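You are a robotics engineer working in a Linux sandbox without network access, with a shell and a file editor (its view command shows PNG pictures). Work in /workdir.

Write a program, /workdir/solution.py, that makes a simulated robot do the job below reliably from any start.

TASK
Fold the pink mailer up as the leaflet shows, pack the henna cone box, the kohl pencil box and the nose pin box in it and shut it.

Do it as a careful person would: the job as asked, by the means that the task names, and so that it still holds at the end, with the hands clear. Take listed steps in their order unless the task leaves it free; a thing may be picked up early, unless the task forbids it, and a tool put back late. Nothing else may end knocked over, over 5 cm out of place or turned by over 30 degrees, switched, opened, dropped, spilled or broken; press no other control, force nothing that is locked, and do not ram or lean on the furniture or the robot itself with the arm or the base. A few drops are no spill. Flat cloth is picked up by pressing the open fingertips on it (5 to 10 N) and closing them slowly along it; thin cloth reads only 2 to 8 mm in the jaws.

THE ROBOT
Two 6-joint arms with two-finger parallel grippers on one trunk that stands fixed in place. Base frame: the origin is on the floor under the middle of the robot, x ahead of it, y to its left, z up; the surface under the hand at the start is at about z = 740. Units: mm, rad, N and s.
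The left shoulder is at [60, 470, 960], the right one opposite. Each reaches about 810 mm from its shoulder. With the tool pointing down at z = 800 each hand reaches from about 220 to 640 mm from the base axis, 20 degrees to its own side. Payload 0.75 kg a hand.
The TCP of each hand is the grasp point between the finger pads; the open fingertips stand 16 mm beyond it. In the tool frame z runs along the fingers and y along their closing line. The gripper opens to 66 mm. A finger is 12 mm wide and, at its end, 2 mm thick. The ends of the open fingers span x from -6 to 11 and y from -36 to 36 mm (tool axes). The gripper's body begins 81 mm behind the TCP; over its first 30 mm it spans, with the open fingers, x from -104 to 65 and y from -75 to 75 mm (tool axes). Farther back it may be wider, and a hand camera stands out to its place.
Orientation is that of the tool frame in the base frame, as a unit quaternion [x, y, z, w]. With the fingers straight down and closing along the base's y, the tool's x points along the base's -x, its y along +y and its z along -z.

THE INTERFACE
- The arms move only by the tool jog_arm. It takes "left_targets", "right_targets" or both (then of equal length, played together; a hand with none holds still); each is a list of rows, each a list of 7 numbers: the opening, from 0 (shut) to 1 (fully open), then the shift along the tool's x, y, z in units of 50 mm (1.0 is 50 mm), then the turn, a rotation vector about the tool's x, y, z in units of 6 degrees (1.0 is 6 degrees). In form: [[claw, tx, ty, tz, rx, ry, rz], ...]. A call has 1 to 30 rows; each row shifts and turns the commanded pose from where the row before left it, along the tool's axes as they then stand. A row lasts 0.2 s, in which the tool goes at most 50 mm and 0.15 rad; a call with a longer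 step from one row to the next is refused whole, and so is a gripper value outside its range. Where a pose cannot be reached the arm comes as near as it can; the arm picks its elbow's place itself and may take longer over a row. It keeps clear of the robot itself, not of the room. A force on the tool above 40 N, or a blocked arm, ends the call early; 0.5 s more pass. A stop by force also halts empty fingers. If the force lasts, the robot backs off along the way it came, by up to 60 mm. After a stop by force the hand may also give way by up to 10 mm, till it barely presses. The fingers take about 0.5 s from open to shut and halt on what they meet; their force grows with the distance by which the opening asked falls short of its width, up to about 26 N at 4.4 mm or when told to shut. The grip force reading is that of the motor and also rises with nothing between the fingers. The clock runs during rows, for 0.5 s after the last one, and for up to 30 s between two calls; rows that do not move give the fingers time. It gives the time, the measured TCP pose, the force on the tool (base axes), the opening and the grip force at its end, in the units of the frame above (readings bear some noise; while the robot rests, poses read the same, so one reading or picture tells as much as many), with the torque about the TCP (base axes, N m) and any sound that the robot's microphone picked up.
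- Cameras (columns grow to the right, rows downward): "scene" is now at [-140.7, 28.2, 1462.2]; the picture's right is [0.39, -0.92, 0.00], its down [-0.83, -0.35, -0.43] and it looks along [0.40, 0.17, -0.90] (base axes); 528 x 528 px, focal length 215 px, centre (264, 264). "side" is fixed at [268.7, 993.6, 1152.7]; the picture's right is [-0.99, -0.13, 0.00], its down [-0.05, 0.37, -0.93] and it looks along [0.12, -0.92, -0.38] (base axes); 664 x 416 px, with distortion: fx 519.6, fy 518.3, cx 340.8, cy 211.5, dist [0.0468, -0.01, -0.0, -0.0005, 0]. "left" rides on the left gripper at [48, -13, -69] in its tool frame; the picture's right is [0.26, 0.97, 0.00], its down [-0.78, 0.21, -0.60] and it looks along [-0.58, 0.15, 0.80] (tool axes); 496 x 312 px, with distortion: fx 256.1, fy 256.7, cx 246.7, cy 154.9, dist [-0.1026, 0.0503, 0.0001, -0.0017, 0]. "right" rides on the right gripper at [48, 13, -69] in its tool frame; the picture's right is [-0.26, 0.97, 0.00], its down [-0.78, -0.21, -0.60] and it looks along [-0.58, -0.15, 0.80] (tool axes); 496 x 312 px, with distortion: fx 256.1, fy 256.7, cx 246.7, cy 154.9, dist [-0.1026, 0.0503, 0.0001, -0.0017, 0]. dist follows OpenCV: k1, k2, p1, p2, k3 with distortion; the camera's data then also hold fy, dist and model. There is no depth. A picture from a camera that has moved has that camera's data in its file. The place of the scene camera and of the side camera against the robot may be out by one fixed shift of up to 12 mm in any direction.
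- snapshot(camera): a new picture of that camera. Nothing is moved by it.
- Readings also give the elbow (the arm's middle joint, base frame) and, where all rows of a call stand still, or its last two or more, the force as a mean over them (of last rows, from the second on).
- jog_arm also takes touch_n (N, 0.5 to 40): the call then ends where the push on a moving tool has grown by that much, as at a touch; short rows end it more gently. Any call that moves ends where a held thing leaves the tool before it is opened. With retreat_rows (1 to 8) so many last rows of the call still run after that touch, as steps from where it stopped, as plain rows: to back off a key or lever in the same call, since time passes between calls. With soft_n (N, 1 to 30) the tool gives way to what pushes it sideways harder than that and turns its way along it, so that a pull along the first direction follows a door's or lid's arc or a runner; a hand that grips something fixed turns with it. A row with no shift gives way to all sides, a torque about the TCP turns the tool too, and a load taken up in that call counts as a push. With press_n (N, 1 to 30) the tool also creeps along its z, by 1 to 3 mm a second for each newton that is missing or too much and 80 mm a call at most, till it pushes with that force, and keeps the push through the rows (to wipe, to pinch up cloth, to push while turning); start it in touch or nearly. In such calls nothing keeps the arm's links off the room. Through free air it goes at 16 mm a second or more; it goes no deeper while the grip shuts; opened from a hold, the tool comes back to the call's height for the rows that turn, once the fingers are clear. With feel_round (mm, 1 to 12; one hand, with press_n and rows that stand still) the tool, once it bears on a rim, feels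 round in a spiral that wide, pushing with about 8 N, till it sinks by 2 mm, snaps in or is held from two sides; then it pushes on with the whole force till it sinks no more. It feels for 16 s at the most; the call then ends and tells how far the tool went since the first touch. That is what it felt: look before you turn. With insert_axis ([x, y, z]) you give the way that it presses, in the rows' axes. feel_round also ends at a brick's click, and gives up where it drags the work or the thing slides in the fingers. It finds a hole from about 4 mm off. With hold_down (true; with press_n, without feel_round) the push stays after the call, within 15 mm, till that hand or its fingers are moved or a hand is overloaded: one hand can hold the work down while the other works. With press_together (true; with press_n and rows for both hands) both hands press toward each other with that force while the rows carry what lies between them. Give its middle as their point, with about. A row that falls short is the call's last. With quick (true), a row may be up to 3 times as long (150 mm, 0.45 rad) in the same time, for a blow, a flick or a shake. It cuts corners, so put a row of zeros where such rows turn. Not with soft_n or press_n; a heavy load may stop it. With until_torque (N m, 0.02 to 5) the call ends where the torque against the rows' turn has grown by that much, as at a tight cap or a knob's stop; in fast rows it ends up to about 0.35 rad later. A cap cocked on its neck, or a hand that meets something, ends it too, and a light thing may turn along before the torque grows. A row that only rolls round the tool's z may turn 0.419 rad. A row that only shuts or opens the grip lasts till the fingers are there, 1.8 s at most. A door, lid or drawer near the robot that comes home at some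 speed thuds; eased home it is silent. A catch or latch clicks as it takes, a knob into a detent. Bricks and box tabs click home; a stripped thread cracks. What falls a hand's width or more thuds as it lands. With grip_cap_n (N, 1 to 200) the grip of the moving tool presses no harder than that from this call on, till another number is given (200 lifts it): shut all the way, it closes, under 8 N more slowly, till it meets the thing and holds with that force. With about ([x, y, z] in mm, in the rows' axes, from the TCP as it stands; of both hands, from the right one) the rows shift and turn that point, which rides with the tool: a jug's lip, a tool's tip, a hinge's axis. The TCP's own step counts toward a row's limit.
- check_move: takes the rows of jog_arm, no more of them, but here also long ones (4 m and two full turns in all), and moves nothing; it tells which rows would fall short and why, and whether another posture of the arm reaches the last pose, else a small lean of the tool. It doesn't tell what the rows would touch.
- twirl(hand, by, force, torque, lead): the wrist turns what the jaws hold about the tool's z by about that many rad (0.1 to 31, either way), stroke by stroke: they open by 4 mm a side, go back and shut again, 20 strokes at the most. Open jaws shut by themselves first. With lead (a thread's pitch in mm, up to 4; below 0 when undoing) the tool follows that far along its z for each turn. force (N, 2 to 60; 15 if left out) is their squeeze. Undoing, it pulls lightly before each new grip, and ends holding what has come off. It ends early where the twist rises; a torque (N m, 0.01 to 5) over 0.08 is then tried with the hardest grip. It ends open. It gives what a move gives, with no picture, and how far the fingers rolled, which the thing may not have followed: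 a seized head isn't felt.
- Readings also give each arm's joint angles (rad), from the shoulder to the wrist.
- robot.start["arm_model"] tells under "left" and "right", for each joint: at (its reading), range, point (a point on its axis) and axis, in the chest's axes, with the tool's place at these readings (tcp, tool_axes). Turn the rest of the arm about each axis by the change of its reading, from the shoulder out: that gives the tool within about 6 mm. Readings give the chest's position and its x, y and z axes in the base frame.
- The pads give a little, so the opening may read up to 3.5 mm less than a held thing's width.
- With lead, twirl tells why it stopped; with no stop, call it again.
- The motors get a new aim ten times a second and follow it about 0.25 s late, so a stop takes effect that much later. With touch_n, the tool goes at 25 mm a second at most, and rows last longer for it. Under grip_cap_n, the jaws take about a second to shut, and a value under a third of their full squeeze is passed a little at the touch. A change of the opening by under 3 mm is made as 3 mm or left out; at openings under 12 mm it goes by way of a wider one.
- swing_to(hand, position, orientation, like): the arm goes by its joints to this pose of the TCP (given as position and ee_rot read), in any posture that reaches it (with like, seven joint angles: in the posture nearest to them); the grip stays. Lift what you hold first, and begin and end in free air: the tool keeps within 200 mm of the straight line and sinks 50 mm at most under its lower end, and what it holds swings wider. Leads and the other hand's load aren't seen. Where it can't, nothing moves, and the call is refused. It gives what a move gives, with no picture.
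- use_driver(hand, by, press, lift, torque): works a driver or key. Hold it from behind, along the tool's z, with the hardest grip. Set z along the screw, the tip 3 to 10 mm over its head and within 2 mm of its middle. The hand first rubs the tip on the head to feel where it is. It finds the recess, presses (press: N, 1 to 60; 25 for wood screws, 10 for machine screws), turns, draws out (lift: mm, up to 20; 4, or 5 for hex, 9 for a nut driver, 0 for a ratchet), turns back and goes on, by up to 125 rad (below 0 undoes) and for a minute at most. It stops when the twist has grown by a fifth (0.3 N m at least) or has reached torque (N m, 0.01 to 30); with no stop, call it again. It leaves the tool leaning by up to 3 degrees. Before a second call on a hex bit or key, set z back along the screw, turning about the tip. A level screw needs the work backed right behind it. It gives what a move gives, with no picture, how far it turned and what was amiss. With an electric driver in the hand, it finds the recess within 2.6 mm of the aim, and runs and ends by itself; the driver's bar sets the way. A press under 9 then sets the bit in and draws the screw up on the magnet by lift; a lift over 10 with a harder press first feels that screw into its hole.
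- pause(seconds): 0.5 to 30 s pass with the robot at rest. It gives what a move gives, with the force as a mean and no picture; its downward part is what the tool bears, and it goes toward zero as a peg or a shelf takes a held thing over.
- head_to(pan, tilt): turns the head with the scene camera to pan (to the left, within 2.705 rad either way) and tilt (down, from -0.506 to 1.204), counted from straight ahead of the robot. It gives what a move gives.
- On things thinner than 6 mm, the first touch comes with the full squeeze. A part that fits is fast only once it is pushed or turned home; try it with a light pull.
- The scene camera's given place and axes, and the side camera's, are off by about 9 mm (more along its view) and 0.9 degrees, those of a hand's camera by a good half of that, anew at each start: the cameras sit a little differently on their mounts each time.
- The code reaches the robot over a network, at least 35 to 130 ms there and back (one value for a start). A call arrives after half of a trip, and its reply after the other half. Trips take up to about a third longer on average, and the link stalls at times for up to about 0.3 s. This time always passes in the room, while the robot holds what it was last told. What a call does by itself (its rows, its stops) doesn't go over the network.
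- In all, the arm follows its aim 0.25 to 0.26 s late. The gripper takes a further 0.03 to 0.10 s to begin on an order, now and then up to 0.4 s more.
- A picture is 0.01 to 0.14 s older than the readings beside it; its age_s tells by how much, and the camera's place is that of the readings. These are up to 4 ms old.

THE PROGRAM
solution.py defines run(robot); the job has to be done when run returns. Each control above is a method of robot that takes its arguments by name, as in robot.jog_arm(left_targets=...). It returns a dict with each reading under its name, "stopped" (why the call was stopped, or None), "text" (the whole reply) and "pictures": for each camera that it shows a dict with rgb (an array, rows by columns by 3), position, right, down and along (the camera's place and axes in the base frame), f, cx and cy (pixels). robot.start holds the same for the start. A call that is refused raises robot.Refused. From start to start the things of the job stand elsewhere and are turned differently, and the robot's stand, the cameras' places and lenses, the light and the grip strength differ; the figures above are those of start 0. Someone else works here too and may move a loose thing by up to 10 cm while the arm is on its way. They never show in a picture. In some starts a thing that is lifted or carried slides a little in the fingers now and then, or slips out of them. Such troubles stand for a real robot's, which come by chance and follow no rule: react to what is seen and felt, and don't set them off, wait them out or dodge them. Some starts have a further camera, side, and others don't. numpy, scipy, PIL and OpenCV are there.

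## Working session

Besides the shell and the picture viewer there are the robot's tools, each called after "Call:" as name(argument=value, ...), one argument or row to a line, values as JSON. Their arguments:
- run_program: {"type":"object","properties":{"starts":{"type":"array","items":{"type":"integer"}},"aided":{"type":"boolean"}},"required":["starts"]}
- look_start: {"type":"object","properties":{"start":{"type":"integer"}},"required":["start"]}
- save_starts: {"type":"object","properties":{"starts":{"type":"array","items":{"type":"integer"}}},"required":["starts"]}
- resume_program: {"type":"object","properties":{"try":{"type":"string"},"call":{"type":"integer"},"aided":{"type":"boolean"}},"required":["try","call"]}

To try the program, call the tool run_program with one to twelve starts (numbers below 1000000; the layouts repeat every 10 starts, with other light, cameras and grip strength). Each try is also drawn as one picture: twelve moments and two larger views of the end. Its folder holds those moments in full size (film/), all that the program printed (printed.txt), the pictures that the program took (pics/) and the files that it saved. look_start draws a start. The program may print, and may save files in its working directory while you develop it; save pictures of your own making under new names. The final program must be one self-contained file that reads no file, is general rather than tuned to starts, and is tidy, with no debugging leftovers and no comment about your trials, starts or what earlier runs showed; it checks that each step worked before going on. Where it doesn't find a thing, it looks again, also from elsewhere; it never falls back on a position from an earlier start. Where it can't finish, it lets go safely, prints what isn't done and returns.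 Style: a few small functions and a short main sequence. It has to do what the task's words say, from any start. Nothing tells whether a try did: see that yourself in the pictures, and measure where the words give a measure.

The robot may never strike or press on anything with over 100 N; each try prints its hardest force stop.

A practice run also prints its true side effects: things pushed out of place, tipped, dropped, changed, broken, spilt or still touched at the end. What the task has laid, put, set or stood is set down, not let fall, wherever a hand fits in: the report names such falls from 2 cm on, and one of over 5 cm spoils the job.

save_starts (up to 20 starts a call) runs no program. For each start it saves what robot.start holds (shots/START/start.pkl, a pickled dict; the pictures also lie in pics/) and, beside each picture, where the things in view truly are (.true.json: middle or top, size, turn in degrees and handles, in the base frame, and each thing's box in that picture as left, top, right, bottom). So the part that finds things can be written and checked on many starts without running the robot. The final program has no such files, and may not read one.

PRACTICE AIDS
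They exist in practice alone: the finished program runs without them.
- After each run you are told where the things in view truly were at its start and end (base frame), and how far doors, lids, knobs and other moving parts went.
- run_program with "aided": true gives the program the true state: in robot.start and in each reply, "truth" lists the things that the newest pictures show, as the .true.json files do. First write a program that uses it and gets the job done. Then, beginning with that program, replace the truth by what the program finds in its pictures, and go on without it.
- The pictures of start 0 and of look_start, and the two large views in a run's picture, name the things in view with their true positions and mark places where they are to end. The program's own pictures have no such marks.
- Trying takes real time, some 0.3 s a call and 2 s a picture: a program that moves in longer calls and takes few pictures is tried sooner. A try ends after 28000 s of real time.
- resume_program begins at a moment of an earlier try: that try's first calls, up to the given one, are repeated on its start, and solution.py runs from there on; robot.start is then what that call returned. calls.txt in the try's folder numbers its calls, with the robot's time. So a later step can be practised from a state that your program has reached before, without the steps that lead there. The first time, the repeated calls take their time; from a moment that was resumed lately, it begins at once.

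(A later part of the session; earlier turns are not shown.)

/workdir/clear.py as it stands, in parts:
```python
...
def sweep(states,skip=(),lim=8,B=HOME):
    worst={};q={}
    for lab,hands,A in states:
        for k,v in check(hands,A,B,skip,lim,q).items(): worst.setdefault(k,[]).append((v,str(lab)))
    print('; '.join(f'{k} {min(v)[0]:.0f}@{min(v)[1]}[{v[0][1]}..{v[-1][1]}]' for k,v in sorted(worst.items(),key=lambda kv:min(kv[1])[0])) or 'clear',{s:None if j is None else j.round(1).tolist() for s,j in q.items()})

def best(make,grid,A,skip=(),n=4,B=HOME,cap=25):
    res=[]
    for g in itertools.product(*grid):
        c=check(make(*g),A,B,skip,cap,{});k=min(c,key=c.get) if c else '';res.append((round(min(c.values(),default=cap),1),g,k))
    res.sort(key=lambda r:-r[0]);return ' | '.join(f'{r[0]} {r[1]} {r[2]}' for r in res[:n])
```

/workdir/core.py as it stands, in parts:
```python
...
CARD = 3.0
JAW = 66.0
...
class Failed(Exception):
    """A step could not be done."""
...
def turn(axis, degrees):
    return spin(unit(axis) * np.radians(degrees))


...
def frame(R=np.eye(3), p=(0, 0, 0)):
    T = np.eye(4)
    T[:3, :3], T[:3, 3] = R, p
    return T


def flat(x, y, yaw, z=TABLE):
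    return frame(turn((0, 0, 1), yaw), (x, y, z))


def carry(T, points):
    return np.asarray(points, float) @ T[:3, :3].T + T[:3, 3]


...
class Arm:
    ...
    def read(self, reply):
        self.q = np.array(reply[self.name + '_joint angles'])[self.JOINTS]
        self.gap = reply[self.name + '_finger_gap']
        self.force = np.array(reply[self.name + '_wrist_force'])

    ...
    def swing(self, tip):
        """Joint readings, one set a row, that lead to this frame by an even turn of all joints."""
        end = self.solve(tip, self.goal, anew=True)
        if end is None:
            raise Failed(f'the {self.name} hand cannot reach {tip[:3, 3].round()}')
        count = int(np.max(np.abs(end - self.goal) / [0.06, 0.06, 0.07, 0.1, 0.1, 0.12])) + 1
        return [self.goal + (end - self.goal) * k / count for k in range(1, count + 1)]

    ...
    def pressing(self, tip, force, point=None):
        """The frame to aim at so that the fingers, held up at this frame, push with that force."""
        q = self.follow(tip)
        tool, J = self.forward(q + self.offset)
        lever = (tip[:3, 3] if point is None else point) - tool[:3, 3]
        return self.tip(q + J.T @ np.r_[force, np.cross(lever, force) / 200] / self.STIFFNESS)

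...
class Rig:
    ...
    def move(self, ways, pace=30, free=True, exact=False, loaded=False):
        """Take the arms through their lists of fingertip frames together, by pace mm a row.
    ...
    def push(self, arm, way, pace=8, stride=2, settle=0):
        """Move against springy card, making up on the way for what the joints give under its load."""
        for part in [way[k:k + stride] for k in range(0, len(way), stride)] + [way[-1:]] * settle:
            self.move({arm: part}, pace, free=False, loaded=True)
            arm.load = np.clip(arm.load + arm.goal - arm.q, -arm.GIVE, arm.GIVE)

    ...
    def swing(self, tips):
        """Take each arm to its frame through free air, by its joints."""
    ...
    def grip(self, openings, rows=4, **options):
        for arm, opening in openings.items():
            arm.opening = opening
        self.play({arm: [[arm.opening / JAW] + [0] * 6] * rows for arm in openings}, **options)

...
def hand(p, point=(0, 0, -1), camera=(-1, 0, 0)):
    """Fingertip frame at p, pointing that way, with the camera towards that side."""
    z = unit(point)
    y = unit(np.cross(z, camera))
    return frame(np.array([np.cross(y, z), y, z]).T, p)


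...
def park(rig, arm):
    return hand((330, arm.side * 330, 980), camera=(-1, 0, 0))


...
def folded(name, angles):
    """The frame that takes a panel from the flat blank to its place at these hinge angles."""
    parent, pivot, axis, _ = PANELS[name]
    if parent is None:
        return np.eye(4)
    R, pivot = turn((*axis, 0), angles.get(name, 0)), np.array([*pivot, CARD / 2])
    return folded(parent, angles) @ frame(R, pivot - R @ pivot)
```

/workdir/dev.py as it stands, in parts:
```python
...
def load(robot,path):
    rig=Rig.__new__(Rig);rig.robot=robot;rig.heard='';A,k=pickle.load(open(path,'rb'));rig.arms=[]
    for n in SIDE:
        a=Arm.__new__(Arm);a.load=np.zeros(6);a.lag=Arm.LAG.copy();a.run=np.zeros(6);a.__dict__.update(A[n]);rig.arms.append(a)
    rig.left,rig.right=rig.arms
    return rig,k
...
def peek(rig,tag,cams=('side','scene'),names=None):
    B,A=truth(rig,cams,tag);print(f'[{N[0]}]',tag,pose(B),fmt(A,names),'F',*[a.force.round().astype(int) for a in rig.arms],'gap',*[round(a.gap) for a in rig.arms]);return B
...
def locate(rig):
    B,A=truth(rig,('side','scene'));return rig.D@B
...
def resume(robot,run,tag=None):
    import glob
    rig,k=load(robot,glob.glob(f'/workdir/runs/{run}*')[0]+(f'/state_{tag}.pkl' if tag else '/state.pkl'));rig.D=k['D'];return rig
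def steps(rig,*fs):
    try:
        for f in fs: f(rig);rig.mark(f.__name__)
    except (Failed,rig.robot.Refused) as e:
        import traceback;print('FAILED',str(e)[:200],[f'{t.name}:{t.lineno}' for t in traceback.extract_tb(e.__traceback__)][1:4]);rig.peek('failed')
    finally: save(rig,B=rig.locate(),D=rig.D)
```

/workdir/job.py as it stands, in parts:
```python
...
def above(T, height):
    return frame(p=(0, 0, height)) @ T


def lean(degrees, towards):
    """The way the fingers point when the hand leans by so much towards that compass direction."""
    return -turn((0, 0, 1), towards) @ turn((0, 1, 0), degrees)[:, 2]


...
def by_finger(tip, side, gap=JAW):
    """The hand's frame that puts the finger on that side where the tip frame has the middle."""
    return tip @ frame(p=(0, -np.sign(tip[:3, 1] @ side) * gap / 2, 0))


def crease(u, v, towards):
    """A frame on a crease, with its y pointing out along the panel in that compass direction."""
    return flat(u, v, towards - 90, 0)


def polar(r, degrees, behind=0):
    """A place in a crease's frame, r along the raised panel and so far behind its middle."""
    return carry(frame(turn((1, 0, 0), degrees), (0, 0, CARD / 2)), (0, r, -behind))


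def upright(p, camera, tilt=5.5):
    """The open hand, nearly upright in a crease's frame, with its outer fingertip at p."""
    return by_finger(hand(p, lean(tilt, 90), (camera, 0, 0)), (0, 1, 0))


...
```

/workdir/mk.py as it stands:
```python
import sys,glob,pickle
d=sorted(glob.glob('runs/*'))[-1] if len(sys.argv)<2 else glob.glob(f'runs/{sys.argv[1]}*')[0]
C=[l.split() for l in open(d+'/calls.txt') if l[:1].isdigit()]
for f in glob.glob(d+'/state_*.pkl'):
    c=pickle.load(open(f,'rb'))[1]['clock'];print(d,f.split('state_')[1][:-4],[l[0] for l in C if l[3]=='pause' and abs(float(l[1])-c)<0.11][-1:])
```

Call:
resume_program(
  try="025_start16",
  call=51,
  aided=true,
)

```text
start 16: the program ran to its end; ended at 307 s after 121 calls; force stops 0; side effects: eid box back is still touched; eid box lid is still touched; eid box left back ear is still touched; eid box left dust is still touched; picture: runs/036_start16/film.png
truly, at the start (base frame, mm): pink mailer middle [330.0, 42.0, 741.0], turned -94.0 degrees; henna cone box middle [614.0, 385.0, 749.0], turned -178.0 degrees; pink mailer inside top [334.0, 42.0, 743.0], turned -94.0 degrees; kohl pencil box middle [559.0, -178.0, 748.0], turned -93.0 degrees; nose pin box middle [668.0, -114.0, 749.0], turned 90.0 degrees; pink mailer left outer wall middle [339.0, 172.0, 741.0], turned to -0.0 degrees (shut 90.0, open 0.0); pink mailer left wall top middle [341.0, 207.0, 741.0], turned to 0.0 degrees (shut 90.0, open 0.0); pink mailer left front ear middle [252.0, 168.0, 741.0], turned to -0.0 degrees (shut 90.0, open 0.0); pink mailer left inner wall middle [343.0, 241.0, 741.0], turned to 0.0 degrees (shut 90.0, open 0.0); pink mailer left back ear middle [424.0, 157.0, 741.0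], turned to 0.0 degrees (shut 90.0, open 0.0); pink mailer front wall middle [243.0, 48.0, 741.0], turned to -0.0 degrees (shut 90.0, open 0.0); pink mailer right outer wall middle [322.0, -87.0, 741.0], turned to -0.0 degrees (shut 90.0, open 0.0); pink mailer right front ear middle [236.0, -72.0, 741.0], turned to -0.0 degrees (shut 90.0, open 0.0); pink mailer right wall top middle [320.0, -122.0, 741.0], turned to 0.0 degrees (shut 90.0, open 0.0); pink mailer right inner wall middle [317.0, -156.0, 741.0], turned to 0.0 degrees (shut 90.0, open 0.0); pink mailer back wall middle [418.0, 37.0, 741.0], turned to -0.0 degrees (shut 90.0, open 0.0)
truly, at the end (base frame, mm): pink mailer middle [356.0, -5.0, 744.0], turned -93.0 degrees; henna cone box middle [614.0, 385.0, 749.0], turned -178.0 degrees; pink mailer inside top [360.0, -5.0, 745.0], turned -93.0 degrees; kohl pencil box middle [272.0, -388.0, 748.0], turned 90.0 degrees; nose pin box middle [668.0, -114.0, 749.0], turned 90.0 degrees; pink mailer left back ear middle [415.0, 111.0, 776.0], turned to 2.2 degrees (shut 90.0, open 0.0); pink mailer front wall middle [295.0, -2.0, 774.0], turned to 81.7 degrees (shut 90.0, open 0.0); pink mailer left lid wing middle [406.0, 99.0, 864.0], turned to -12.8 degrees (shut 90.0, open 0.0); pink mailer back wall middle [408.0, -9.0, 775.0], turned to 97.1 degrees (shut 90.0, open 0.0); pink mailer left outer wall middle [363.0, 125.0, 746.0], turned to -0.6 degrees (shut 90.0, open 0.0); pink mailer lid middle [394.0, -10.0, 860.0], turned to 3.1 degrees (shut 90.0, open 0.0); pink mailer left wall top middle [366.0, 160.0, 746.0], turned to 0.2 degrees (shut 90.0, open 0.0); pink mailer right front ear middle [285.0, -121.0, 770.0], turned to -7.3 degrees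 (shut 90.0, open 0.0); pink mailer right back ear middle [401.0, -128.0, 771.0], turned to 0.1 degrees (shut 90.0, open 0.0); pink mailer left front ear middle [299.0, 118.0, 775.0], turned to -7.3 degrees (shut 90.0, open 0.0); pink mailer right outer wall middle [348.0, -135.0, 741.0], turned to 1.2 degrees (shut 90.0, open 0.0)
truly, parts that move: pink mailer left outer wall turns from 90 (shut) to 0 (open) degrees: -0 at the start, -0.6 to 0.2 on the way, -0.6 at the end; pink mailer left wall top turns from 90 (shut) to 0 (open) degrees: 0 at the start, 0 to 0.2 on the way, 0.2 at the end; pink mailer left front ear turns from 90 (shut) to 0 (open) degrees: -0 at the start, -20.6 to -0 on the way, -7.3 at the end; pink mailer left inner wall turns from 90 (shut) to 0 (open) degrees: 0 at the start, 0 to 0 on the way, 0 at the end; pink mailer left back ear turns from 90 (shut) to 0 (open) degrees: 0 at the start, 0 to 41.3 on the way, 2.2 at the end; pink mailer front wall turns from 90 (shut) to 0 (open) degrees: -0 at the start, -0 to 144 on the way, 81.7 at the end; pink mailer right outer wall turns from 90 (shut) to 0 (open) degrees: -0 at the start, -0 to 1.2 on the way, 1.2 at the end; pink mailer right front ear turns from 90 (shut) to 0 (open) degrees: -0 at the start, -20.6 to -0 on the way, -7.3 at the end
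press [ 4.4 -4.  14.7]
dragged [-8.3  3.5 15.3] [-6.  28.   6.7]
[1] == home [366.9  18.   -1.8]  F [ 4 -2  1] [-1  0 -2] gap 66 44
pin [ 8.2  7.8 22.2] [ 0.3 -0.8  2.1]
lift -1 9 26.5 [-8.8  0.1 -3.9]
lift -1 30 0.0 [-1.   0.1 -2.9]
lift -1 54 0.0 [-0.6  1.2 -2.3]
lift -1 9 32.6 [-7.7  4.1 -3.3]
lift -1 30 25.2 [-6.4  3.4 -2.7]
lift -1 54 6.8 [-5.4  1.7 -2.1]
[2] up [371.6  15.   -2.7] front=74 F [-1  1  0] [ 4  0 26] gap 66 65
[3] over [371.6  15.   -2.8] front=144 Lfe=-21 Rfe=-21 F [-12   8   9] [ 6  3 23] gap 66 65
[4] == fold_front [368.1  15.   -2.3] front=83 Rfe=-7 F [ 3 -2  1] [ 0  0 -3] gap 66 66
pin [ 1.1  4.  16.2] [-3.8 -0.6  1. ]
lift 1 9 19.0 [ 0.4  5.1 -2.1]
lift 1 27 3.7 [-1.7  6.9  1.3]
[5] ear [369.6  10.2  -4.5] front=82 Lbe=15 Rfe=-7 F [ 4 -4 -3] [ 1  1 22] gap 66 66
[6] under [370.1   9.7  -4.8] Lbe=29 front=82 Rfe=-7 back=4 F [-4 11  4] [ 1 -1 22] gap 66 66
[7] up [372.9   7.1  -6.9] Lbe=17 front=82 Lw=8 Rfe=-7 Ro=1 back=74 Lfe=-7 F [  8   3 -13] [-2 -5 30] gap 66 65
[8] gripped [369.3   8.9  -5.1] Lbe=9 front=82 Lw=-19 Lo=-1 back=99 Rfe=-7 Ro=1 Lfe=-7 lid=6 F [10  6 -4] [-3 -4 24] gap 3 65
FAILED the right hand cannot reach [ 321. -137.  843.] ['fold_back:205', 'move:246', 'follow:155']
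[9] failed [355.7  -5.2  -3.4] Lbe=2 front=82 Lw=-13 back=97 Lo=-1 lid=3 Rfe=-7 Lfe=-7 Ro=1 F [1 0 2] [ 1  2 -3] gap 2 66
```

```bash
cd /workdir && cp job.py job_old4.py && python mk.py 036
python - <<'E'
s=open('job.py').read()
a=s.index("def upright"); 
s=s[:a]+'''def upright(p, camera, tilt=5.5, gap=JAW, back=0):
    """The hand astride a crease, with its outer fingertip at p; it leans outwards by tilt, and to its camera's side by back."""
    tip = hand(p, lean(tilt, 90), (camera, 0, 0)) @ frame(turn((0, -1, 0), back))
    return by_finger(tip, (0, 1, 0), gap)


def posed(p, tilt, towards, roll=0):
    """The hand leaning by tilt towards a compass direction; unrolled, its camera is on its lower side."""
    R = turn((0, 0, 1), towards) @ turn((0, 1, 0), tilt) @ np.diag([1, -1, -1]) @ turn((0, 0, 1), roll)
    return frame(R, p)


def path(keys, steps):
    """Rows of numbers, with so many more filled in between each and the next."""
    keys = np.array(keys, float)
    return [a + (b - a) * k / steps for a, b in zip(keys, keys[1:]) for k in range(steps)] + [keys[-1]]


def pin(rig, arm, tip, force=24, retreat=90, gap=JAW):
    rig.grip({arm: gap}, rows=1)
    rig.swing({arm: above(tip, retreat)})
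    rig.move({arm: [above(tip, 10)]}, exact=True)
    rig.move({arm: [above(tip, 4), arm.pressing(above(tip, 4), (0, 0, -force))]}, pace=3, free=False)
    arm.pinned = tip
    print('pin', arm.force, arm.tip()[:3, 3] - tip[:3, 3])


def unpin(rig, arm, height=110):
    rig.move({arm: [above(arm.pinned, 14)]}, pace=5, free=False)
    rig.move({arm: [above(arm.pinned, height)]})


def lift_edge(rig, arm, M, r, camera, squeeze=5):
    """Press one finger's pad against the edge of a flat panel and stand the panel up; tells if it held."""
    def at(v, w):
        return M @ upright((0, v, w), camera)
    rig.grip({arm: JAW}, rows=2, grip_cap_n=200)
    rig.swing({arm: at(r + 3, 90)})
    rig.move({arm: [at(r + 3, 9)]})
    for w in (1, 0, -1, -2):
        rig.move({arm: [at(r + 3, w)]}, pace=2, free=False)
        if arm.force[2] > 4.5:
            break
    rig.grip({arm: 0}, rows=3, grip_cap_n=squeeze)
    rig.move({arm: [at(r + 3, 2)]}, pace=1.5, free=False)
    gaps = []
    for first, last, pace in ((3, 9, 1.5), (12, 24, 2), (27, 54, 3)):
        rig.move({arm: [at(*polar(r, a)[1:] + (16 - 2 * squeeze, 0.5)) for a in range(first, last + 1, 3)]}, pace=pace, free=False)
        gaps.append(arm.gap)
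    print('lift', w, gaps, arm.force)
    return arm.gap > 1


def stand_up(rig, arm, place, r, camera, squeezes=(5, 5, 6, 7)):
    """Stand up the flat panel at this crease of the blank, and leave it between the fingers."""
    for squeeze in squeezes:
        M = rig.locate() @ place
        if lift_edge(rig, arm, M, r, camera, squeeze):
            return rig.move({arm: [M @ upright((0, 0, 0.72 * r), camera, gap=0)]}, pace=4, free=False)
    raise Failed('a panel could not be lifted')


def fold_arc(M, r, camera, last, tilt, gap=28):
    def at(a, r):
        return M @ upright(polar(r, a, 2), camera, np.interp(a, (90, 145), (5.5, tilt)), gap)
    there = [at(a, r) for a in (*range(90, last - 5, 15), last)]
    return there, there[-2::-1] + [at(70, r), at(60, r + 35)]


def fold_over(rig, arm, M, r, camera, last, tilt=5.5):
    """Push the panel that stands between the fingers over, and hold it till the crease has set."""
    there, back = fold_arc(M, r, camera, last, tilt)
    rig.move({arm: [(there[0], 28)]}, pace=5, free=False)
    rig.push(arm, there[1:], settle=1)
    rig.robot.pause(seconds=4)
    rig.peek('over')
    rig.move({arm: back + [above(back[-1], 30)]}, pace=12, free=False)


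def base_pin(s, v=30):
    return posed((50, s * v, 3), 40, 80 * s, 180)


def fold_front(rig):
    L, R = rig.arms
    pin(rig, R, rig.locate() @ base_pin(-1), 26)
    place = crease(-56.5, 20, 180)
    stand_up(rig, L, place, 63.1, -1, (7, 6, 8, 7))
    fold_over(rig, L, rig.locate() @ place, 43, -1, 146)
    unpin(rig, R, 20)


def behind_ear(s, a, r=42, w=14):
    """The shut hand just behind a front ear that is bent in by the angle a."""
    p = carry(folded(('front ear', s), {'front': 84, ('front ear', s): a}), (-56.5 - w, s * (94.9 + r), -0.5))
    return posed(p, 45, 70 * s, 90 * s)


def fold_front_ear(rig, arm):
    B, s = rig.locate(), arm.side
    rig.grip({arm: 0}, rows=1)
    rig.swing({arm: above(B @ behind_ear(s, -35), 100)})
    rig.move({arm: [B @ behind_ear(s, -35)]})
    rig.move({arm: [B @ behind_ear(s, a) for a in range(-15, 80, 15)]}, pace=10, free=False)
    rig.push(arm, [B @ behind_ear(s, a) for a in (90, 105, 120, 135, 146, 156)], settle=1)
    rig.robot.pause(seconds=4)
    rig.peek('over')
    rig.move({arm: [B @ behind_ear(s, a) for a in (140, 120, 100, 80, 60)] + [above(B @ behind_ear(s, 50), 90)]}, pace=12, free=False)


def fold_back_ear(rig, arm):
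    place = crease(84, 94.9 * arm.side, 90 * arm.side)
    stand_up(rig, arm, place, 52.8, -arm.side)
    fold_over(rig, arm, rig.locate() @ place, 40, -arm.side, 154, 20)


def ears(rig, arm, other):
    pin(rig, other, rig.locate() @ base_pin(other.side, 55), retreat=30 if arm.side > 0 else 110)
    fold_front_ear(rig, arm)
    rig.peek('front ear')
    fold_back_ear(rig, arm)
    rig.swing({arm: park(rig, arm)})
    unpin(rig, other)


def on_handle(a):
    """The right hand's hold on the right back ear, with the back wall at angle a."""
    return posed(carry(folded('back', {'back': a}), (86.5, -94.9, 37.5)), 5 + a / 4.5, 180, 180)


def middle_pin():
    return posed((-15, 25, 3), 35, 120, 180)


def side_keys(s):
    """Frames and openings that roll a side wall over, each with the angles of its outer and inner wall."""
    M = crease(0, 98.3 * s, 90 * s)
    keys = [((0, 95, 6), 57, 56, 0, 0, 100), ((0, 72, 2.5), 57, 56, 0, 0, 100), ((0, 58, 3), 57, 56, 0, 3, 125),
            (polar(50, 20, 2), 57, 56, 0, 20, 135), (polar(47, 45, 2), 57, 62, 0, 45, 145), (polar(45, 70, 2), 57, 62, 10, 70, 170),
            (polar(45, 90, 2), 50, 62, 22, 90, 190), (polar(45, 90, 2), 25, 56, 32, 90, 190), (polar(42, 90, 2), 5, 50, 32, 90, 205),
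            (polar(30, 90, 2), 0, 42, 32, 90, 225), (polar(21, 90, 2), 0, 27, 32, 90, 248), (polar(19, 90, 2), 0, 10, 32, 90, 270)]
    return [(M @ frame(p=(s * b / 3, 0, 0)) @ upright((x, v, w), -s, t, g, b), g, o, i) for x, v, w, t, g, b, o, i in path([(*k[0], *k[1:]) for k in keys], 2)]
'''
open('job.py','w').write(s)
E
cat > t7.py <<'E'
from clear import *
B=flat(370,15,0)
SK=('tip','fin+/table','fin-/table','fin+/base','fin-/base')
for s in (1,-1):
    n='LR'[s<0];m='RL'[s<0];P={-s:(B@base_pin(-s,55),66)};A={'front':82}
    print('front ear',end=' ');sweep([(a,{s:(B@behind_ear(s,a),0),**P},{**A,('front ear',s):a}) for a in (-35,-8,20,45,90,120,156)],skip=SK+(m+'fin',f'fin+/{n}fe',f'fin-/{n}fe'),B=B,lim=10)
    A[('front ear',s)]=92;M=B@crease(84,94.9*s,90*s);th,bk=fold_arc(M,40,-s,154,20)
    print('back ear',end=' ');sweep([('lift',{s:(M@upright((0,56,0),-s),66),**P},A)]+[(i,{s:(T,28),**P},A) for i,T in enumerate(th+bk)],skip=SK+(m+'fin',),B=B,lim=12)
A={'front':82,**{(w+' ear',s):91 for w in ('front','back') for s in (1,-1)}}
print('handle',end=' ');sweep([(a,{-1:(B@on_handle(a),3),1:(B@middle_pin(),40)},{**A,'back':a}) for a in (0,30,60,92)],skip=SK+('fin+/Rbe','fin-/Rbe'),B=B,lim=14)
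A['back']=91
for s in (1,-1):
    n='LR'[s<0];m='RL'[s<0];P={-1:(B@on_handle(91),3)} if s>0 else {1:(B@side_keys(1)[-1][0],10)}
    M=B@crease(0,164.5*s,90*s);th,bk=fold_arc(M,46,-s,168,50)
    print('prefold',end=' ');sweep([('lift',{s:(M@upright((0,69,0),-s),66),**P},A)]+[(i,{s:(T,28),**P},A) for i,T in enumerate(th+bk)],skip=SK+(m+'fin',),B=B,lim=10)
    print('roll',end=' ');sweep([(i,{s:(B@T,g),**P},{**A,('outer',s):o,('top',s):(n_-o)/2,('inner',s):(n_-o)/2}) for i,(T,g,o,n_) in enumerate(side_keys(s))],skip=SK+(m+'fin',),B=B,lim=10)
E
python t7.py
```

```text
runs/036_start16 home ['66']
runs/036_start16 fold_front ['120']
front ear clear {1: [0.7, 0.7, 1.8, 1.2, 0.8, 2.4], -1: [0.6, 0.9, 1.5, 1.0, 0.7, 1.3]}
back ear Ltip+/table -0@lift[lift..lift]; Lfin+/Lbe 8@lift[lift..lift]; Rd405/Ri 11@0[lift..10] {1: [0.7, 0.7, 1.3, 0.1, 1.1, 0.6], -1: [0.6, 0.9, 1.5, 1.0, 0.7, 1.3]}
front ear clear {-1: [0.7, 0.7, 1.8, 1.2, 0.8, 2.5], 1: [0.6, 0.8, 1.6, 1.1, 0.7, 1.2]}
back ear Rtip-/table -0@lift[lift..lift]; Rfin-/Rbe 8@lift[lift..lift]; Ld405/Li 11@0[lift..10] {-1: [0.7, 0.8, 1.2, 0.1, 1.1, 0.7], 1: [0.6, 0.8, 1.6, 1.1, 0.7, 1.2]}
handle Lfin+/front 0@0[0..92]; Lfin-/Lfe 0@0[0..92]; L sing 0@0[0..92]; Rfin-/Rfe 0@92[92..92]; Lrail/Lfe 0@0[0..92]; Lrail/front 1@0[0..92]; Rfin+/Rfe 1@92[92..92]; Lfin-/Lbe 4@92[92..92]; Ld405/front 13@0[0..92]; Rcam/Rw 13@92[92..92] {-1: [1.0, 0.7, 1.6, -0.6, 0.7, -1.7], 1: [0.9, 0.6, 1.9, 1.8, 0.1, 1.3]}
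prefold Ltip+/table -0@lift[lift..lift]; Lfin+/Li 8@lift[lift..lift] {1: [0.7, 0.4, 1.9, 0.1, 0.8, 0.6], -1: [1.0, 0.7, 1.6, -0.6, 0.7, -1.7]}
roll L IK -99@13[13..13]; hands -3@18[16..21]; Lfin-/Li 0@1[1..22]; Lfin+/Lt 0@4[3..22]; Lfin+/Lo 0@5[4..22]; Ld405/flap 0@16[16..22]; Lfin-/Lt 1@22[21..22]; Lfin+/Li 2@4[3..22]; Lfin-/Lfe 2@22[22..22]; Lfin-/Lbe 2@22[22..22]; Lfin+/Lfe 4@22[15..22]; Ld405/lid 4@22[19..22]; Lfin+/Lbe 5@18[14..22]; Lfin-/Lo 6@22[22..22]; Lcam/front 10@22[22..22] {1: [1.0, 0.6, 1.8, -0.9, 0.6, 1.8], -1: [1.0, 0.7, 1.6, -0.6, 0.7, -1.7]}
prefold Rtip-/table -0@lift[lift..lift]; Ld405/flap 0@0[lift..12]; Ld405/lid 4@0[lift..12]; Rfin-/Ri 8@lift[lift..lift]; Lcam/front 10@0[lift..12] {-1: [0.7, 0.4, 1.8, 0.1, 0.9, 0.7], 1: [1.0, 0.6, 1.8, -0.9, 0.6, 1.8]}
roll R IK -99@13[13..13]; hands -2@18[16..21]; Ld405/flap 0@0[0..22]; Rfin+/Ri 0@1[1..22]; Rfin-/Rt 0@4[3..22]; Rfin-/Ro 0@5[4..22]; Rd405/flap 0@16[16..22]; Rfin+/Rt 1@22[21..22]; Rfin-/Ri 2@4[3..22]; Rfin+/Rfe 2@22[22..22]; Rfin+/Rbe 2@22[22..22]; Rfin-/Rfe 4@22[15..22]; Ld405/lid 4@0[0..22]; Rd405/lid 4@22[19..22]; Rfin-/Rbe 5@18[14..22]; Rfin+/Ro 6@22[22..22]; Lcam/front 10@0[0..22]; Rcam/front 10@22[22..22] {-1: [1.1, 0.7, 1.7, -0.8, 0.7, 1.7], 1: [1.0, 0.6, 1.8, -0.9, 0.6, 1.8]}
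```

```bash
cd /workdir && sed -i 's/(86.5, -94.9, 37.5)), 5 + a \/ 4.5/(95.5, -94.9, 34.5)), 5 + a \/ 4.2/' job.py && cat > t7.py <<'E'
from clear import *
B=flat(370,15,0)
SK=('tip','fin+/table','fin-/table','fin+/base','fin-/base')
A={'front':82,**{(w+' ear',s):91 for w in ('front','back') for s in (1,-1)},'back':92}
sweep([(a,{-1:(B@on_handle(a),3)},{**A,'back':a}) for a in (0,30,60,92)],skip=SK+('fin+/Rbe','fin-/Rbe'),B=B,lim=20)
for v in (-5,15,35):
  print(v,best(lambda u,t,az,roll:{-1:(B@on_handle(92),3),1:(B@posed((u,v,3),t,az,roll),0)},[(-25,-10),(15,25,35),(70,90,110,140),(0,90,180,-90)],A,skip=SK+('Rfin','Rcam'),n=5,B=B))
E
python t7.py
```

```text
Rfin-/Rfe 8@92[92..92]; Rfin+/Rfe 8@92[92..92]; Rcam/Rw 13@92[92..92]; Rcam/lid 15@92[92..92] {-1: [1.0, 0.6, 1.6, -0.6, 0.7, -1.6]}
-5 -6.1 (-10, 35, 110, 180) hands | -6.3 (-10, 35, 90, 180) hands | -6.6 (-10, 35, 70, 180) hands | -6.8 (-10, 35, 140, 180) hands | -9.3 (-25, 35, 140, 180) hands
15 0.0 (-25, 25, 140, 180) Lfin+/front | 0.0 (-25, 35, 70, 180) Lrail/back | 0.0 (-25, 35, 90, 180) Lrail/front | 0.0 (-25, 35, 110, 180) Lfin+/front | 0.0 (-25, 35, 140, 180) Lfin+/front
35 0.1 (-25, 25, 90, 180) Lrail/lid | 0.0 (-25, 15, 140, 180) Lfin+/front | 0.0 (-25, 25, 70, 180) Lfin+/Lfe | 0.0 (-25, 25, 110, 180) Lfin+/front | 0.0 (-25, 25, 140, 180) Lfin+/front
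```

```bash
cd /workdir && python - <<'E'
s=open('job.py').read()
s=s.replace("5 + a / 4.2, 180, 180)","np.interp(a, (50, 92), (3, 27)), 180, 180)")
a=s.index("def middle_pin")
s=s[:a]+'''def middle_pin():
    return posed((-18, 5, 3), 15, 180, 180)


def raise_back(rig):
    L, R = rig.arms
    pin(rig, L, rig.locate() @ middle_pin(), retreat=110)
    B = rig.locate()
    rig.grip({R: 40}, rows=1, grip_cap_n=200)
    rig.swing({R: above(B @ on_handle(0), 70)})
    rig.move({R: [B @ on_handle(0)]}, pace=15, exact=True)
    rig.grip({R: 0}, rows=3)
    rig.peek('handle')
    rig.push(R, [B @ on_handle(a) for a in (10, 20, 30, 40, 50, 58)])
    rig.peek('half')
    R.load[:] = 0
    rig.move({R: [R.pressing(B @ on_handle(60), (-3, 0, -14))]}, pace=3, free=False)
    unpin(rig, L)
    rig.swing({L: park(rig, L)})
    rig.peek('alone')
    rig.move({R: [R.pressing(B @ on_handle(a), (0, 0, -14)) for a in (70, 80, 92)]}, pace=5, free=False)
    rig.move({R: [R.pressing(B @ on_handle(92), (0, 0, -22))]}, pace=3, free=False)


def on_lid(a, r=125, v=45):
    """The shut left hand against the inside of the lid, which is bent back by the angle a."""
    p = carry(folded('lid', {'back': 91, 'lid': -a}), (119.6 + r, v, CARD + 4))
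    return posed(p, np.interp(a, (0, 80), (25, 15)), 160, 0)


def bend_lid_back(rig):
    B, L = rig.locate(), rig.left
    rig.grip({L: 0}, rows=1)
    rig.swing({L: above(B @ on_lid(-12), 20)})
    rig.move({L: [B @ on_lid(a) for a in range(-10, 81, 10)]}, pace=12, free=False)
    rig.robot.pause(seconds=4)
    rig.peek('over')
    rig.move({L: [B @ on_lid(a) for a in range(70, 19, -10)]}, pace=15, free=False)
    rig.swing({L: park(rig, L)})


def side_keys(s):
    """Frames and openings that roll a side wall over, each with the angles of its outer and inner wall."""
    M = crease(0, 98.3 * s, 90 * s)
    keys = [((0, 95, 6), 57, 56, 0, 100), ((0, 72, 2.5), 57, 56, 0, 100), ((0, 58, 3), 57, 56, 3, 125),
            (polar(50, 20, 2), 57, 56, 20, 135), (polar(47, 45, 2), 57, 62, 45, 145), (polar(45, 70, 2), 57, 62, 70, 170),
            (polar(45, 90, 2), 50, 62, 90, 190), (polar(45, 90, 2), 25, 56, 90, 190), (polar(42, 90, 2), 5, 50, 90, 205),
            (polar(30, 90, 2), 0, 42, 90, 225), (polar(21, 90, 2), 0, 27, 90, 248), (polar(19, 90, 2), 0, 10, 90, 270)]
    return [(M @ upright((x, v, w), -s, t, g, 6), g, o, i) for x, v, w, t, g, o, i in path([(*k[0], *k[1:]) for k in keys], 2)]


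def prefold(rig, arm):
    place = crease(0, 164.5 * arm.side, 90 * arm.side)
    stand_up(rig, arm, place, 65.7, -arm.side, (6, 6, 7, 7))
    rig.peek('stood')
    fold_over(rig, arm, rig.locate() @ place, 46, -arm.side, 168, 50)


def roll_side(rig, arm):
    B = rig.locate()
    keys = [(B @ T, g) for T, g, _, _ in side_keys(arm.side)]
    rig.move({arm: keys[:1]})
    rig.move({arm: keys[1:3]}, pace=5, exact=True)
    for k in range(3, len(keys), 2):
        rig.push(arm, keys[k:k + 2], pace=6)
        rig.peek(f'roll{k + 1}', names='Lo Lt Li Ro Rt Ri back front Lfe Lbe Rfe Rbe')
    rig.grip({arm: 0}, rows=4, grip_cap_n=200)
    print(rig.reply['text'][-300:])
'''
open('job.py','w').write(s)
E
cat > t7.py <<'E'
from clear import *
B=flat(370,15,0)
SK=('tip','fin+/table','fin-/table','fin+/base','fin-/base')
A={'front':82,**{(w+' ear',s):91 for w in ('front','back') for s in (1,-1)}}
print('handle',end=' ');sweep([(a,{-1:(B@on_handle(a),3),1:(B@middle_pin(),66)},{**A,'back':a}) for a in (0,30,60)],skip=SK+('fin+/Rbe','fin-/Rbe'),B=B,lim=14)
A['back']=91;P={-1:(B@on_handle(91),3)}
print('lid',end=' ');sweep([(a,{1:(B@on_lid(a),0),**P},{**A,'lid':-a}) for a in (-12,0,20,40,60,80)],skip=SK+('Rfin',),B=B,lim=14)
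A['lid']=-43
for s in (1,-1):
    n='LR'[s<0];m='RL'[s<0];P={-1:(B@on_handle(91),3)} if s>0 else {1:(B@side_keys(1)[-1][0],10)}
    print('roll',end=' ');sweep([(i,{s:(B@T,g),**P},{**A,('outer',s):o,('top',s):(n_-o)/2,('inner',s):(n_-o)/2}) for i,(T,g,o,n_) in enumerate(side_keys(s))],skip=SK+('fin',),B=B,lim=14)
E
python t7.py
```

```text
handle hands -1@0[0..60]; Lfin+/front 2@0[0..60]; Lfin-/front 2@0[0..60] {-1: [0.9, 0.7, 1.4, -0.1, 1.0, -2.2], 1: [1.1, 0.8, 1.4, -0.3, 0.9, -1.9]}
lid Lfin+/flap 0@-12[-12..80]; Lfin-/flap 0@-12[-12..80]; Rcam/Rw 0@-12[-12..0]; Rcam/lid 8@-12[-12..-12] {1: [0.7, 1.0, 0.6, -0.1, 1.3, 0.4], -1: [1.0, 0.6, 1.6, -0.6, 0.7, -1.7]}
roll hands -3@18[16..22]; L jump -1@14[14..14]; Lrail/table 10@2[0..4]; Ld405/lid 14@22[22..22]; Ld405/Lw 14@22[22..22] {1: [0.9, 0.6, 1.6, -0.1, 0.8, 1.0], -1: [1.0, 0.6, 1.6, -0.6, 0.7, -1.7]}
roll hands -2@18[16..22]; R jump -1@14[13..14]; Rrail/table 10@2[0..4]; Ld405/lid 14@0[0..22]; Ld405/Lw 14@0[0..22]; Rd405/lid 14@22[22..22]; Rd405/Rw 14@22[22..22] {-1: [0.9, 0.7, 1.5, -0.1, 0.9, 1.0], 1: [0.9, 0.6, 1.6, -0.1, 0.8, 1.0]}
```

```bash
cd /workdir && sed -i 's/posed((-18, 5, 3), 15, 180, 180)/posed((-12, 15, 3), 15, 180, 180)/' job.py && cat > solution.py <<'E'
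import sys; sys.path.insert(0,'/workdir')
from dev import *
from job import *
def run(robot):
    rig=resume(robot,'036','fold_front');L,R=rig.arms
    def ears_l(rig): ears(rig,L,R);rig.swing({R:park(rig,R)})
    def ears_r(rig): ears(rig,R,L)
    def pre_l(rig): prefold(rig,L)
    def roll_l(rig): roll_side(rig,L)
    steps(rig,ears_l,ears_r,raise_back,bend_lid_back,pre_l,roll_l)
E
```

```text
(no output)
```

Call:
resume_program(
  try="036_start16",
  call=120,
  aided=true,
)

```text
start 16: the program ran to its end; ended at 301 s after 42 calls; force stops 0; side effects: eid box is still touched; eid box back is still touched; eid box left back ear is still touched; picture: runs/037_start16/film.png
truly, at the start (base frame, mm): pink mailer middle [330.0, 42.0, 741.0], turned -94.0 degrees; henna cone box middle [614.0, 385.0, 749.0], turned -178.0 degrees; pink mailer inside top [334.0, 42.0, 743.0], turned -94.0 degrees; kohl pencil box middle [559.0, -178.0, 748.0], turned -93.0 degrees; nose pin box middle [668.0, -114.0, 749.0], turned 90.0 degrees; pink mailer left outer wall middle [339.0, 172.0, 741.0], turned to -0.0 degrees (shut 90.0, open 0.0); pink mailer left wall top middle [341.0, 207.0, 741.0], turned to 0.0 degrees (shut 90.0, open 0.0); pink mailer left front ear middle [252.0, 168.0, 741.0], turned to -0.0 degrees (shut 90.0, open 0.0); pink mailer left inner wall middle [343.0, 241.0, 741.0], turned to 0.0 degrees (shut 90.0, open 0.0); pink mailer left back ear middle [424.0, 157.0, 741.0], turned to 0.0 degrees (shut 90.0, open 0.0); pink mailer front wall middle [243.0, 48.0, 741.0], turned to -0.0 degrees (shut 90.0, open 0.0); pink mailer right outer wall middle [322.0, -87.0, 741.0], turned to -0.0 degrees (shut 90.0,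 open 0.0); pink mailer right front ear middle [236.0, -72.0, 741.0], turned to -0.0 degrees (shut 90.0, open 0.0); pink mailer right wall top middle [320.0, -122.0, 741.0], turned to 0.0 degrees (shut 90.0, open 0.0); pink mailer right inner wall middle [317.0, -156.0, 741.0], turned to 0.0 degrees (shut 90.0, open 0.0); pink mailer back wall middle [418.0, 37.0, 741.0], turned to -0.0 degrees (shut 90.0, open 0.0)
truly, at the end (base frame, mm): pink mailer middle [370.0, 15.0, 741.0], turned -93.0 degrees; henna cone box middle [614.0, 385.0, 749.0], turned -178.0 degrees; pink mailer inside top [374.0, 15.0, 743.0], turned -93.0 degrees; kohl pencil box middle [272.0, -388.0, 748.0], turned 90.0 degrees; nose pin box middle [668.0, -114.0, 749.0], turned 90.0 degrees; pink mailer left back ear middle [461.0, 100.0, 766.0], turned to 99.5 degrees (shut 90.0, open 0.0); pink mailer right back ear middle [449.0, -110.0, 742.0], turned to 0.1 degrees (shut 90.0, open 0.0); pink mailer back wall middle [458.0, 10.0, 741.0], turned to -0.0 degrees (shut 90.0, open 0.0); pink mailer right outer wall middle [362.0, -115.0, 742.0], turned to 0.0 degrees (shut 90.0, open 0.0); pink mailer right wall top middle [360.0, -150.0, 742.0], turned to -0.0 degrees (shut 90.0, open 0.0); pink mailer left lid wing middle [551.0, 114.0, 742.0], turned to 0.1 degrees (shut 90.0, open 0.0); pink mailer left outer wall middle [377.0, 145.0, 742.0], turned to 0.0 degrees (shut 90.0, open 0.0); pink mailer left front ear middle [336.0, 110.0, 777.0], turned to 94.2 degrees (shut 90.0, open 0.0); pink mailer right lid wing middle [537.0, -106.0, 742.0], turned to 0.1 degrees (shut 90.0, open 0.0); pink mailer left wall top middle [379.0, 179.0, 742.0], turned to -0.0 degrees (shut 90.0, open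 0.0); pink mailer right front ear middle [296.0, -101.0, 770.0], turned to -7.3 degrees (shut 90.0, open 0.0)
truly, parts that move: pink mailer left outer wall turns from 90 (shut) to 0 (open) degrees: -0 at the start, -0 to 0.1 on the way, 0 at the end; pink mailer left wall top turns from 90 (shut) to 0 (open) degrees: 0 at the start, 0 to 0 on the way, -0 at the end; pink mailer left front ear turns from 90 (shut) to 0 (open) degrees: -0 at the start, -20.6 to 161.5 on the way, 94.2 at the end; pink mailer left inner wall turns from 90 (shut) to 0 (open) degrees: 0 at the start, 0 to 0 on the way, 0 at the end; pink mailer left back ear turns from 90 (shut) to 0 (open) degrees: 0 at the start, 0 to 99.5 on the way, 99.5 at the end; pink mailer front wall turns from 90 (shut) to 0 (open) degrees: -0 at the start, -0 to 144 on the way, 76.9 at the end; pink mailer right outer wall turns from 90 (shut) to 0 (open) degrees: -0 at the start, -0 to 0.1 on the way, 0 at the end; pink mailer right front ear turns from 90 (shut) to 0 (open) degrees: -0 at the start, -20.6 to -0 on the way, -7.3 at the end
pin [ 2.6  4.1 26.1] [1.6 0.1 2.6]
[1] over [367.8  14.9  -2.4] Lfe=162 front=77 Rfe=-7 F [ 5 -2 -2] [ 2  2 26] gap 0 66
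[2] front ear [367.9  14.9  -2.4] Lfe=94 Rfe=-7 front=77 F [ 0  0 -3] [ 3  2 26] gap 0 66
lift 1 [28.6, 26.9, 1.4] [-6.1  5.6  9. ]
FAILED a move was cut short: stopped in row 3 (left hand): the held thing left the tool; the commanded pose is now the measured one ['ears_l:6', 'ears:202', 'fold_back_ear:194']
[3] failed [369.6  14.9  -3.3] Lbe=100 Lfe=94 Rfe=-7 F [0 0 6] [-3 -3  8] gap 0 66
```

```bash
cd /workdir
python - <<'E'
s=open('job.py').read()
s=s.replace("""            return rig.move({arm: [M @ upright((0, 0, 0.72 * r), camera, gap=0)]}, pace=4, free=False)
""","""            return rig.move({arm: [(M @ upright((0, 2, 0.75 * r), camera, gap=28), 28)]}, pace=6, free=False)
""").replace("return arm.gap > 1\n","return arm.gap > 0.5\n")
s=s.replace("rig.move({arm: [(there[0], 28)]}, pace=5, free=False)\n    rig.push(arm, there[1:], settle=1)","rig.push(arm, there, settle=1)")
s=s.replace("""    rig.push(arm, [B @ behind_ear(s, a) for a in (90, 105, 120, 135, 146, 156)], settle=1)
""","""    for aa in ((90, 105), (120, 135), (144, 150)):
        rig.push(arm, [B @ behind_ear(s, a) for a in aa])
        rig.peek('ear', names='front Lfe Rfe')
""")
open('job.py','w').write(s)
E
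```

```text
(no output)
```

Call:
resume_program(
  try="036_start16",
  call=120,
  aided=true,
)

```text
start 16: the program ran to its end; ended at 251 s after 18 calls; force stops 1, the hardest at 40 N; side effects: eid box is still touched; eid box back is still touched; eid box left front ear is still touched; picture: runs/038_start16/film.png
truly, at the start (base frame, mm): pink mailer middle [330.0, 42.0, 741.0], turned -94.0 degrees; henna cone box middle [614.0, 385.0, 749.0], turned -178.0 degrees; pink mailer inside top [334.0, 42.0, 743.0], turned -94.0 degrees; kohl pencil box middle [559.0, -178.0, 748.0], turned -93.0 degrees; nose pin box middle [668.0, -114.0, 749.0], turned 90.0 degrees; pink mailer left outer wall middle [339.0, 172.0, 741.0], turned to -0.0 degrees (shut 90.0, open 0.0); pink mailer left wall top middle [341.0, 207.0, 741.0], turned to 0.0 degrees (shut 90.0, open 0.0); pink mailer left front ear middle [252.0, 168.0, 741.0], turned to -0.0 degrees (shut 90.0, open 0.0); pink mailer left inner wall middle [343.0, 241.0, 741.0], turned to 0.0 degrees (shut 90.0, open 0.0); pink mailer left back ear middle [424.0, 157.0, 741.0], turned to 0.0 degrees (shut 90.0, open 0.0); pink mailer front wall middle [243.0, 48.0, 741.0], turned to -0.0 degrees (shut 90.0, open 0.0); pink mailer right outer wall middle [322.0, -87.0, 741.0], turned to -0.0 degrees (shut 90.0, open 0.0); pink mailer right front ear middle [236.0, -72.0, 741.0], turned to -0.0 degrees (shut 90.0, open 0.0); pink mailer right wall top middle [320.0, -122.0, 741.0], turned to 0.0 degrees (shut 90.0, open 0.0); pink mailer right inner wall middle [317.0, -156.0, 741.0], turned to 0.0 degrees (shut 90.0, open 0.0); pink mailer back wall middle [418.0, 37.0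, 741.0], turned to -0.0 degrees (shut 90.0, open 0.0)
truly, at the end (base frame, mm): pink mailer middle [368.0, 15.0, 741.0], turned -92.0 degrees; henna cone box middle [614.0, 385.0, 749.0], turned -178.0 degrees; pink mailer inside top [372.0, 15.0, 743.0], turned -92.0 degrees; kohl pencil box middle [272.0, -388.0, 748.0], turned 90.0 degrees; nose pin box middle [668.0, -114.0, 749.0], turned 90.0 degrees; pink mailer left front ear middle [310.0, 137.0, 771.0], turned to -2.9 degrees (shut 90.0, open 0.0); pink mailer right back ear middle [450.0, -108.0, 742.0], turned to 0.1 degrees (shut 90.0, open 0.0); pink mailer back wall middle [456.0, 12.0, 741.0], turned to -0.0 degrees (shut 90.0, open 0.0); pink mailer right outer wall middle [363.0, -115.0, 742.0], turned to 0.0 degrees (shut 90.0, open 0.0); pink mailer left outer wall middle [373.0, 145.0, 742.0], turned to 0.0 degrees (shut 90.0, open 0.0); pink mailer left wall top middle [375.0, 180.0, 742.0], turned to -0.0 degrees (shut 90.0, open 0.0); pink mailer left inner wall middle [376.0, 214.0, 742.0], turned to 0.0 degrees (shut 90.0, open 0.0); pink mailer right wall top middle [362.0, -150.0, 742.0], turned to 0.0 degrees (shut 90.0, open 0.0); pink mailer right front ear middle [299.0, -102.0, 771.0], turned to -7.3 degrees (shut 90.0, open 0.0); pink mailer right lid wing middle [538.0, -102.0, 742.0], turned to 0.1 degrees (shut 90.0, open 0.0); pink mailer front wall middle [306.0, 18.0, 772.0], turned to 80.1 degrees (shut 90.0, open 0.0)
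truly, parts that move: pink mailer left outer wall turns from 90 (shut) to 0 (open) degrees: -0 at the start, -0 to -0 on the way, 0 at the end; pink mailer left wall top turns from 90 (shut) to 0 (open) degrees: 0 at the start, 0 to 0 on the way, -0 at the end; pink mailer left front ear turns from 90 (shut) to 0 (open) degrees: -0 at the start, -7.3 to -0 on the way, -2.9 at the end; pink mailer left inner wall turns from 90 (shut) to 0 (open) degrees: 0 at the start, 0 to 0 on the way, 0 at the end; pink mailer left back ear turns from 90 (shut) to 0 (open) degrees: 0 at the start, 0 to 0.1 on the way, 0.1 at the end; pink mailer front wall turns from 90 (shut) to 0 (open) degrees: -0 at the start, -0 to 83.4 on the way, 80.1 at the end; pink mailer right outer wall turns from 90 (shut) to 0 (open) degrees: -0 at the start, -0 to -0 on the way, 0 at the end; pink mailer right front ear turns from 90 (shut) to 0 (open) degrees: -0 at the start, -7.3 to -0 on the way, -7.3 at the end
pin [ 3.8  3.9 19.1] [1.3 0.  2.3]
FAILED a move was cut short: stopped in row 4 (left hand): the force on the tool passed its limit at 40 N (the readings are from after the stop); the commanded pose is now the measured one ['ears_l:6', 'ears:201', 'fold_front_ear:183']
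[1] failed [368.3  15.   -2.3] Lfe=-3 Rfe=-7 front=80 F [ 4 -2 -4] [-1 -2  6] gap 0 66
```

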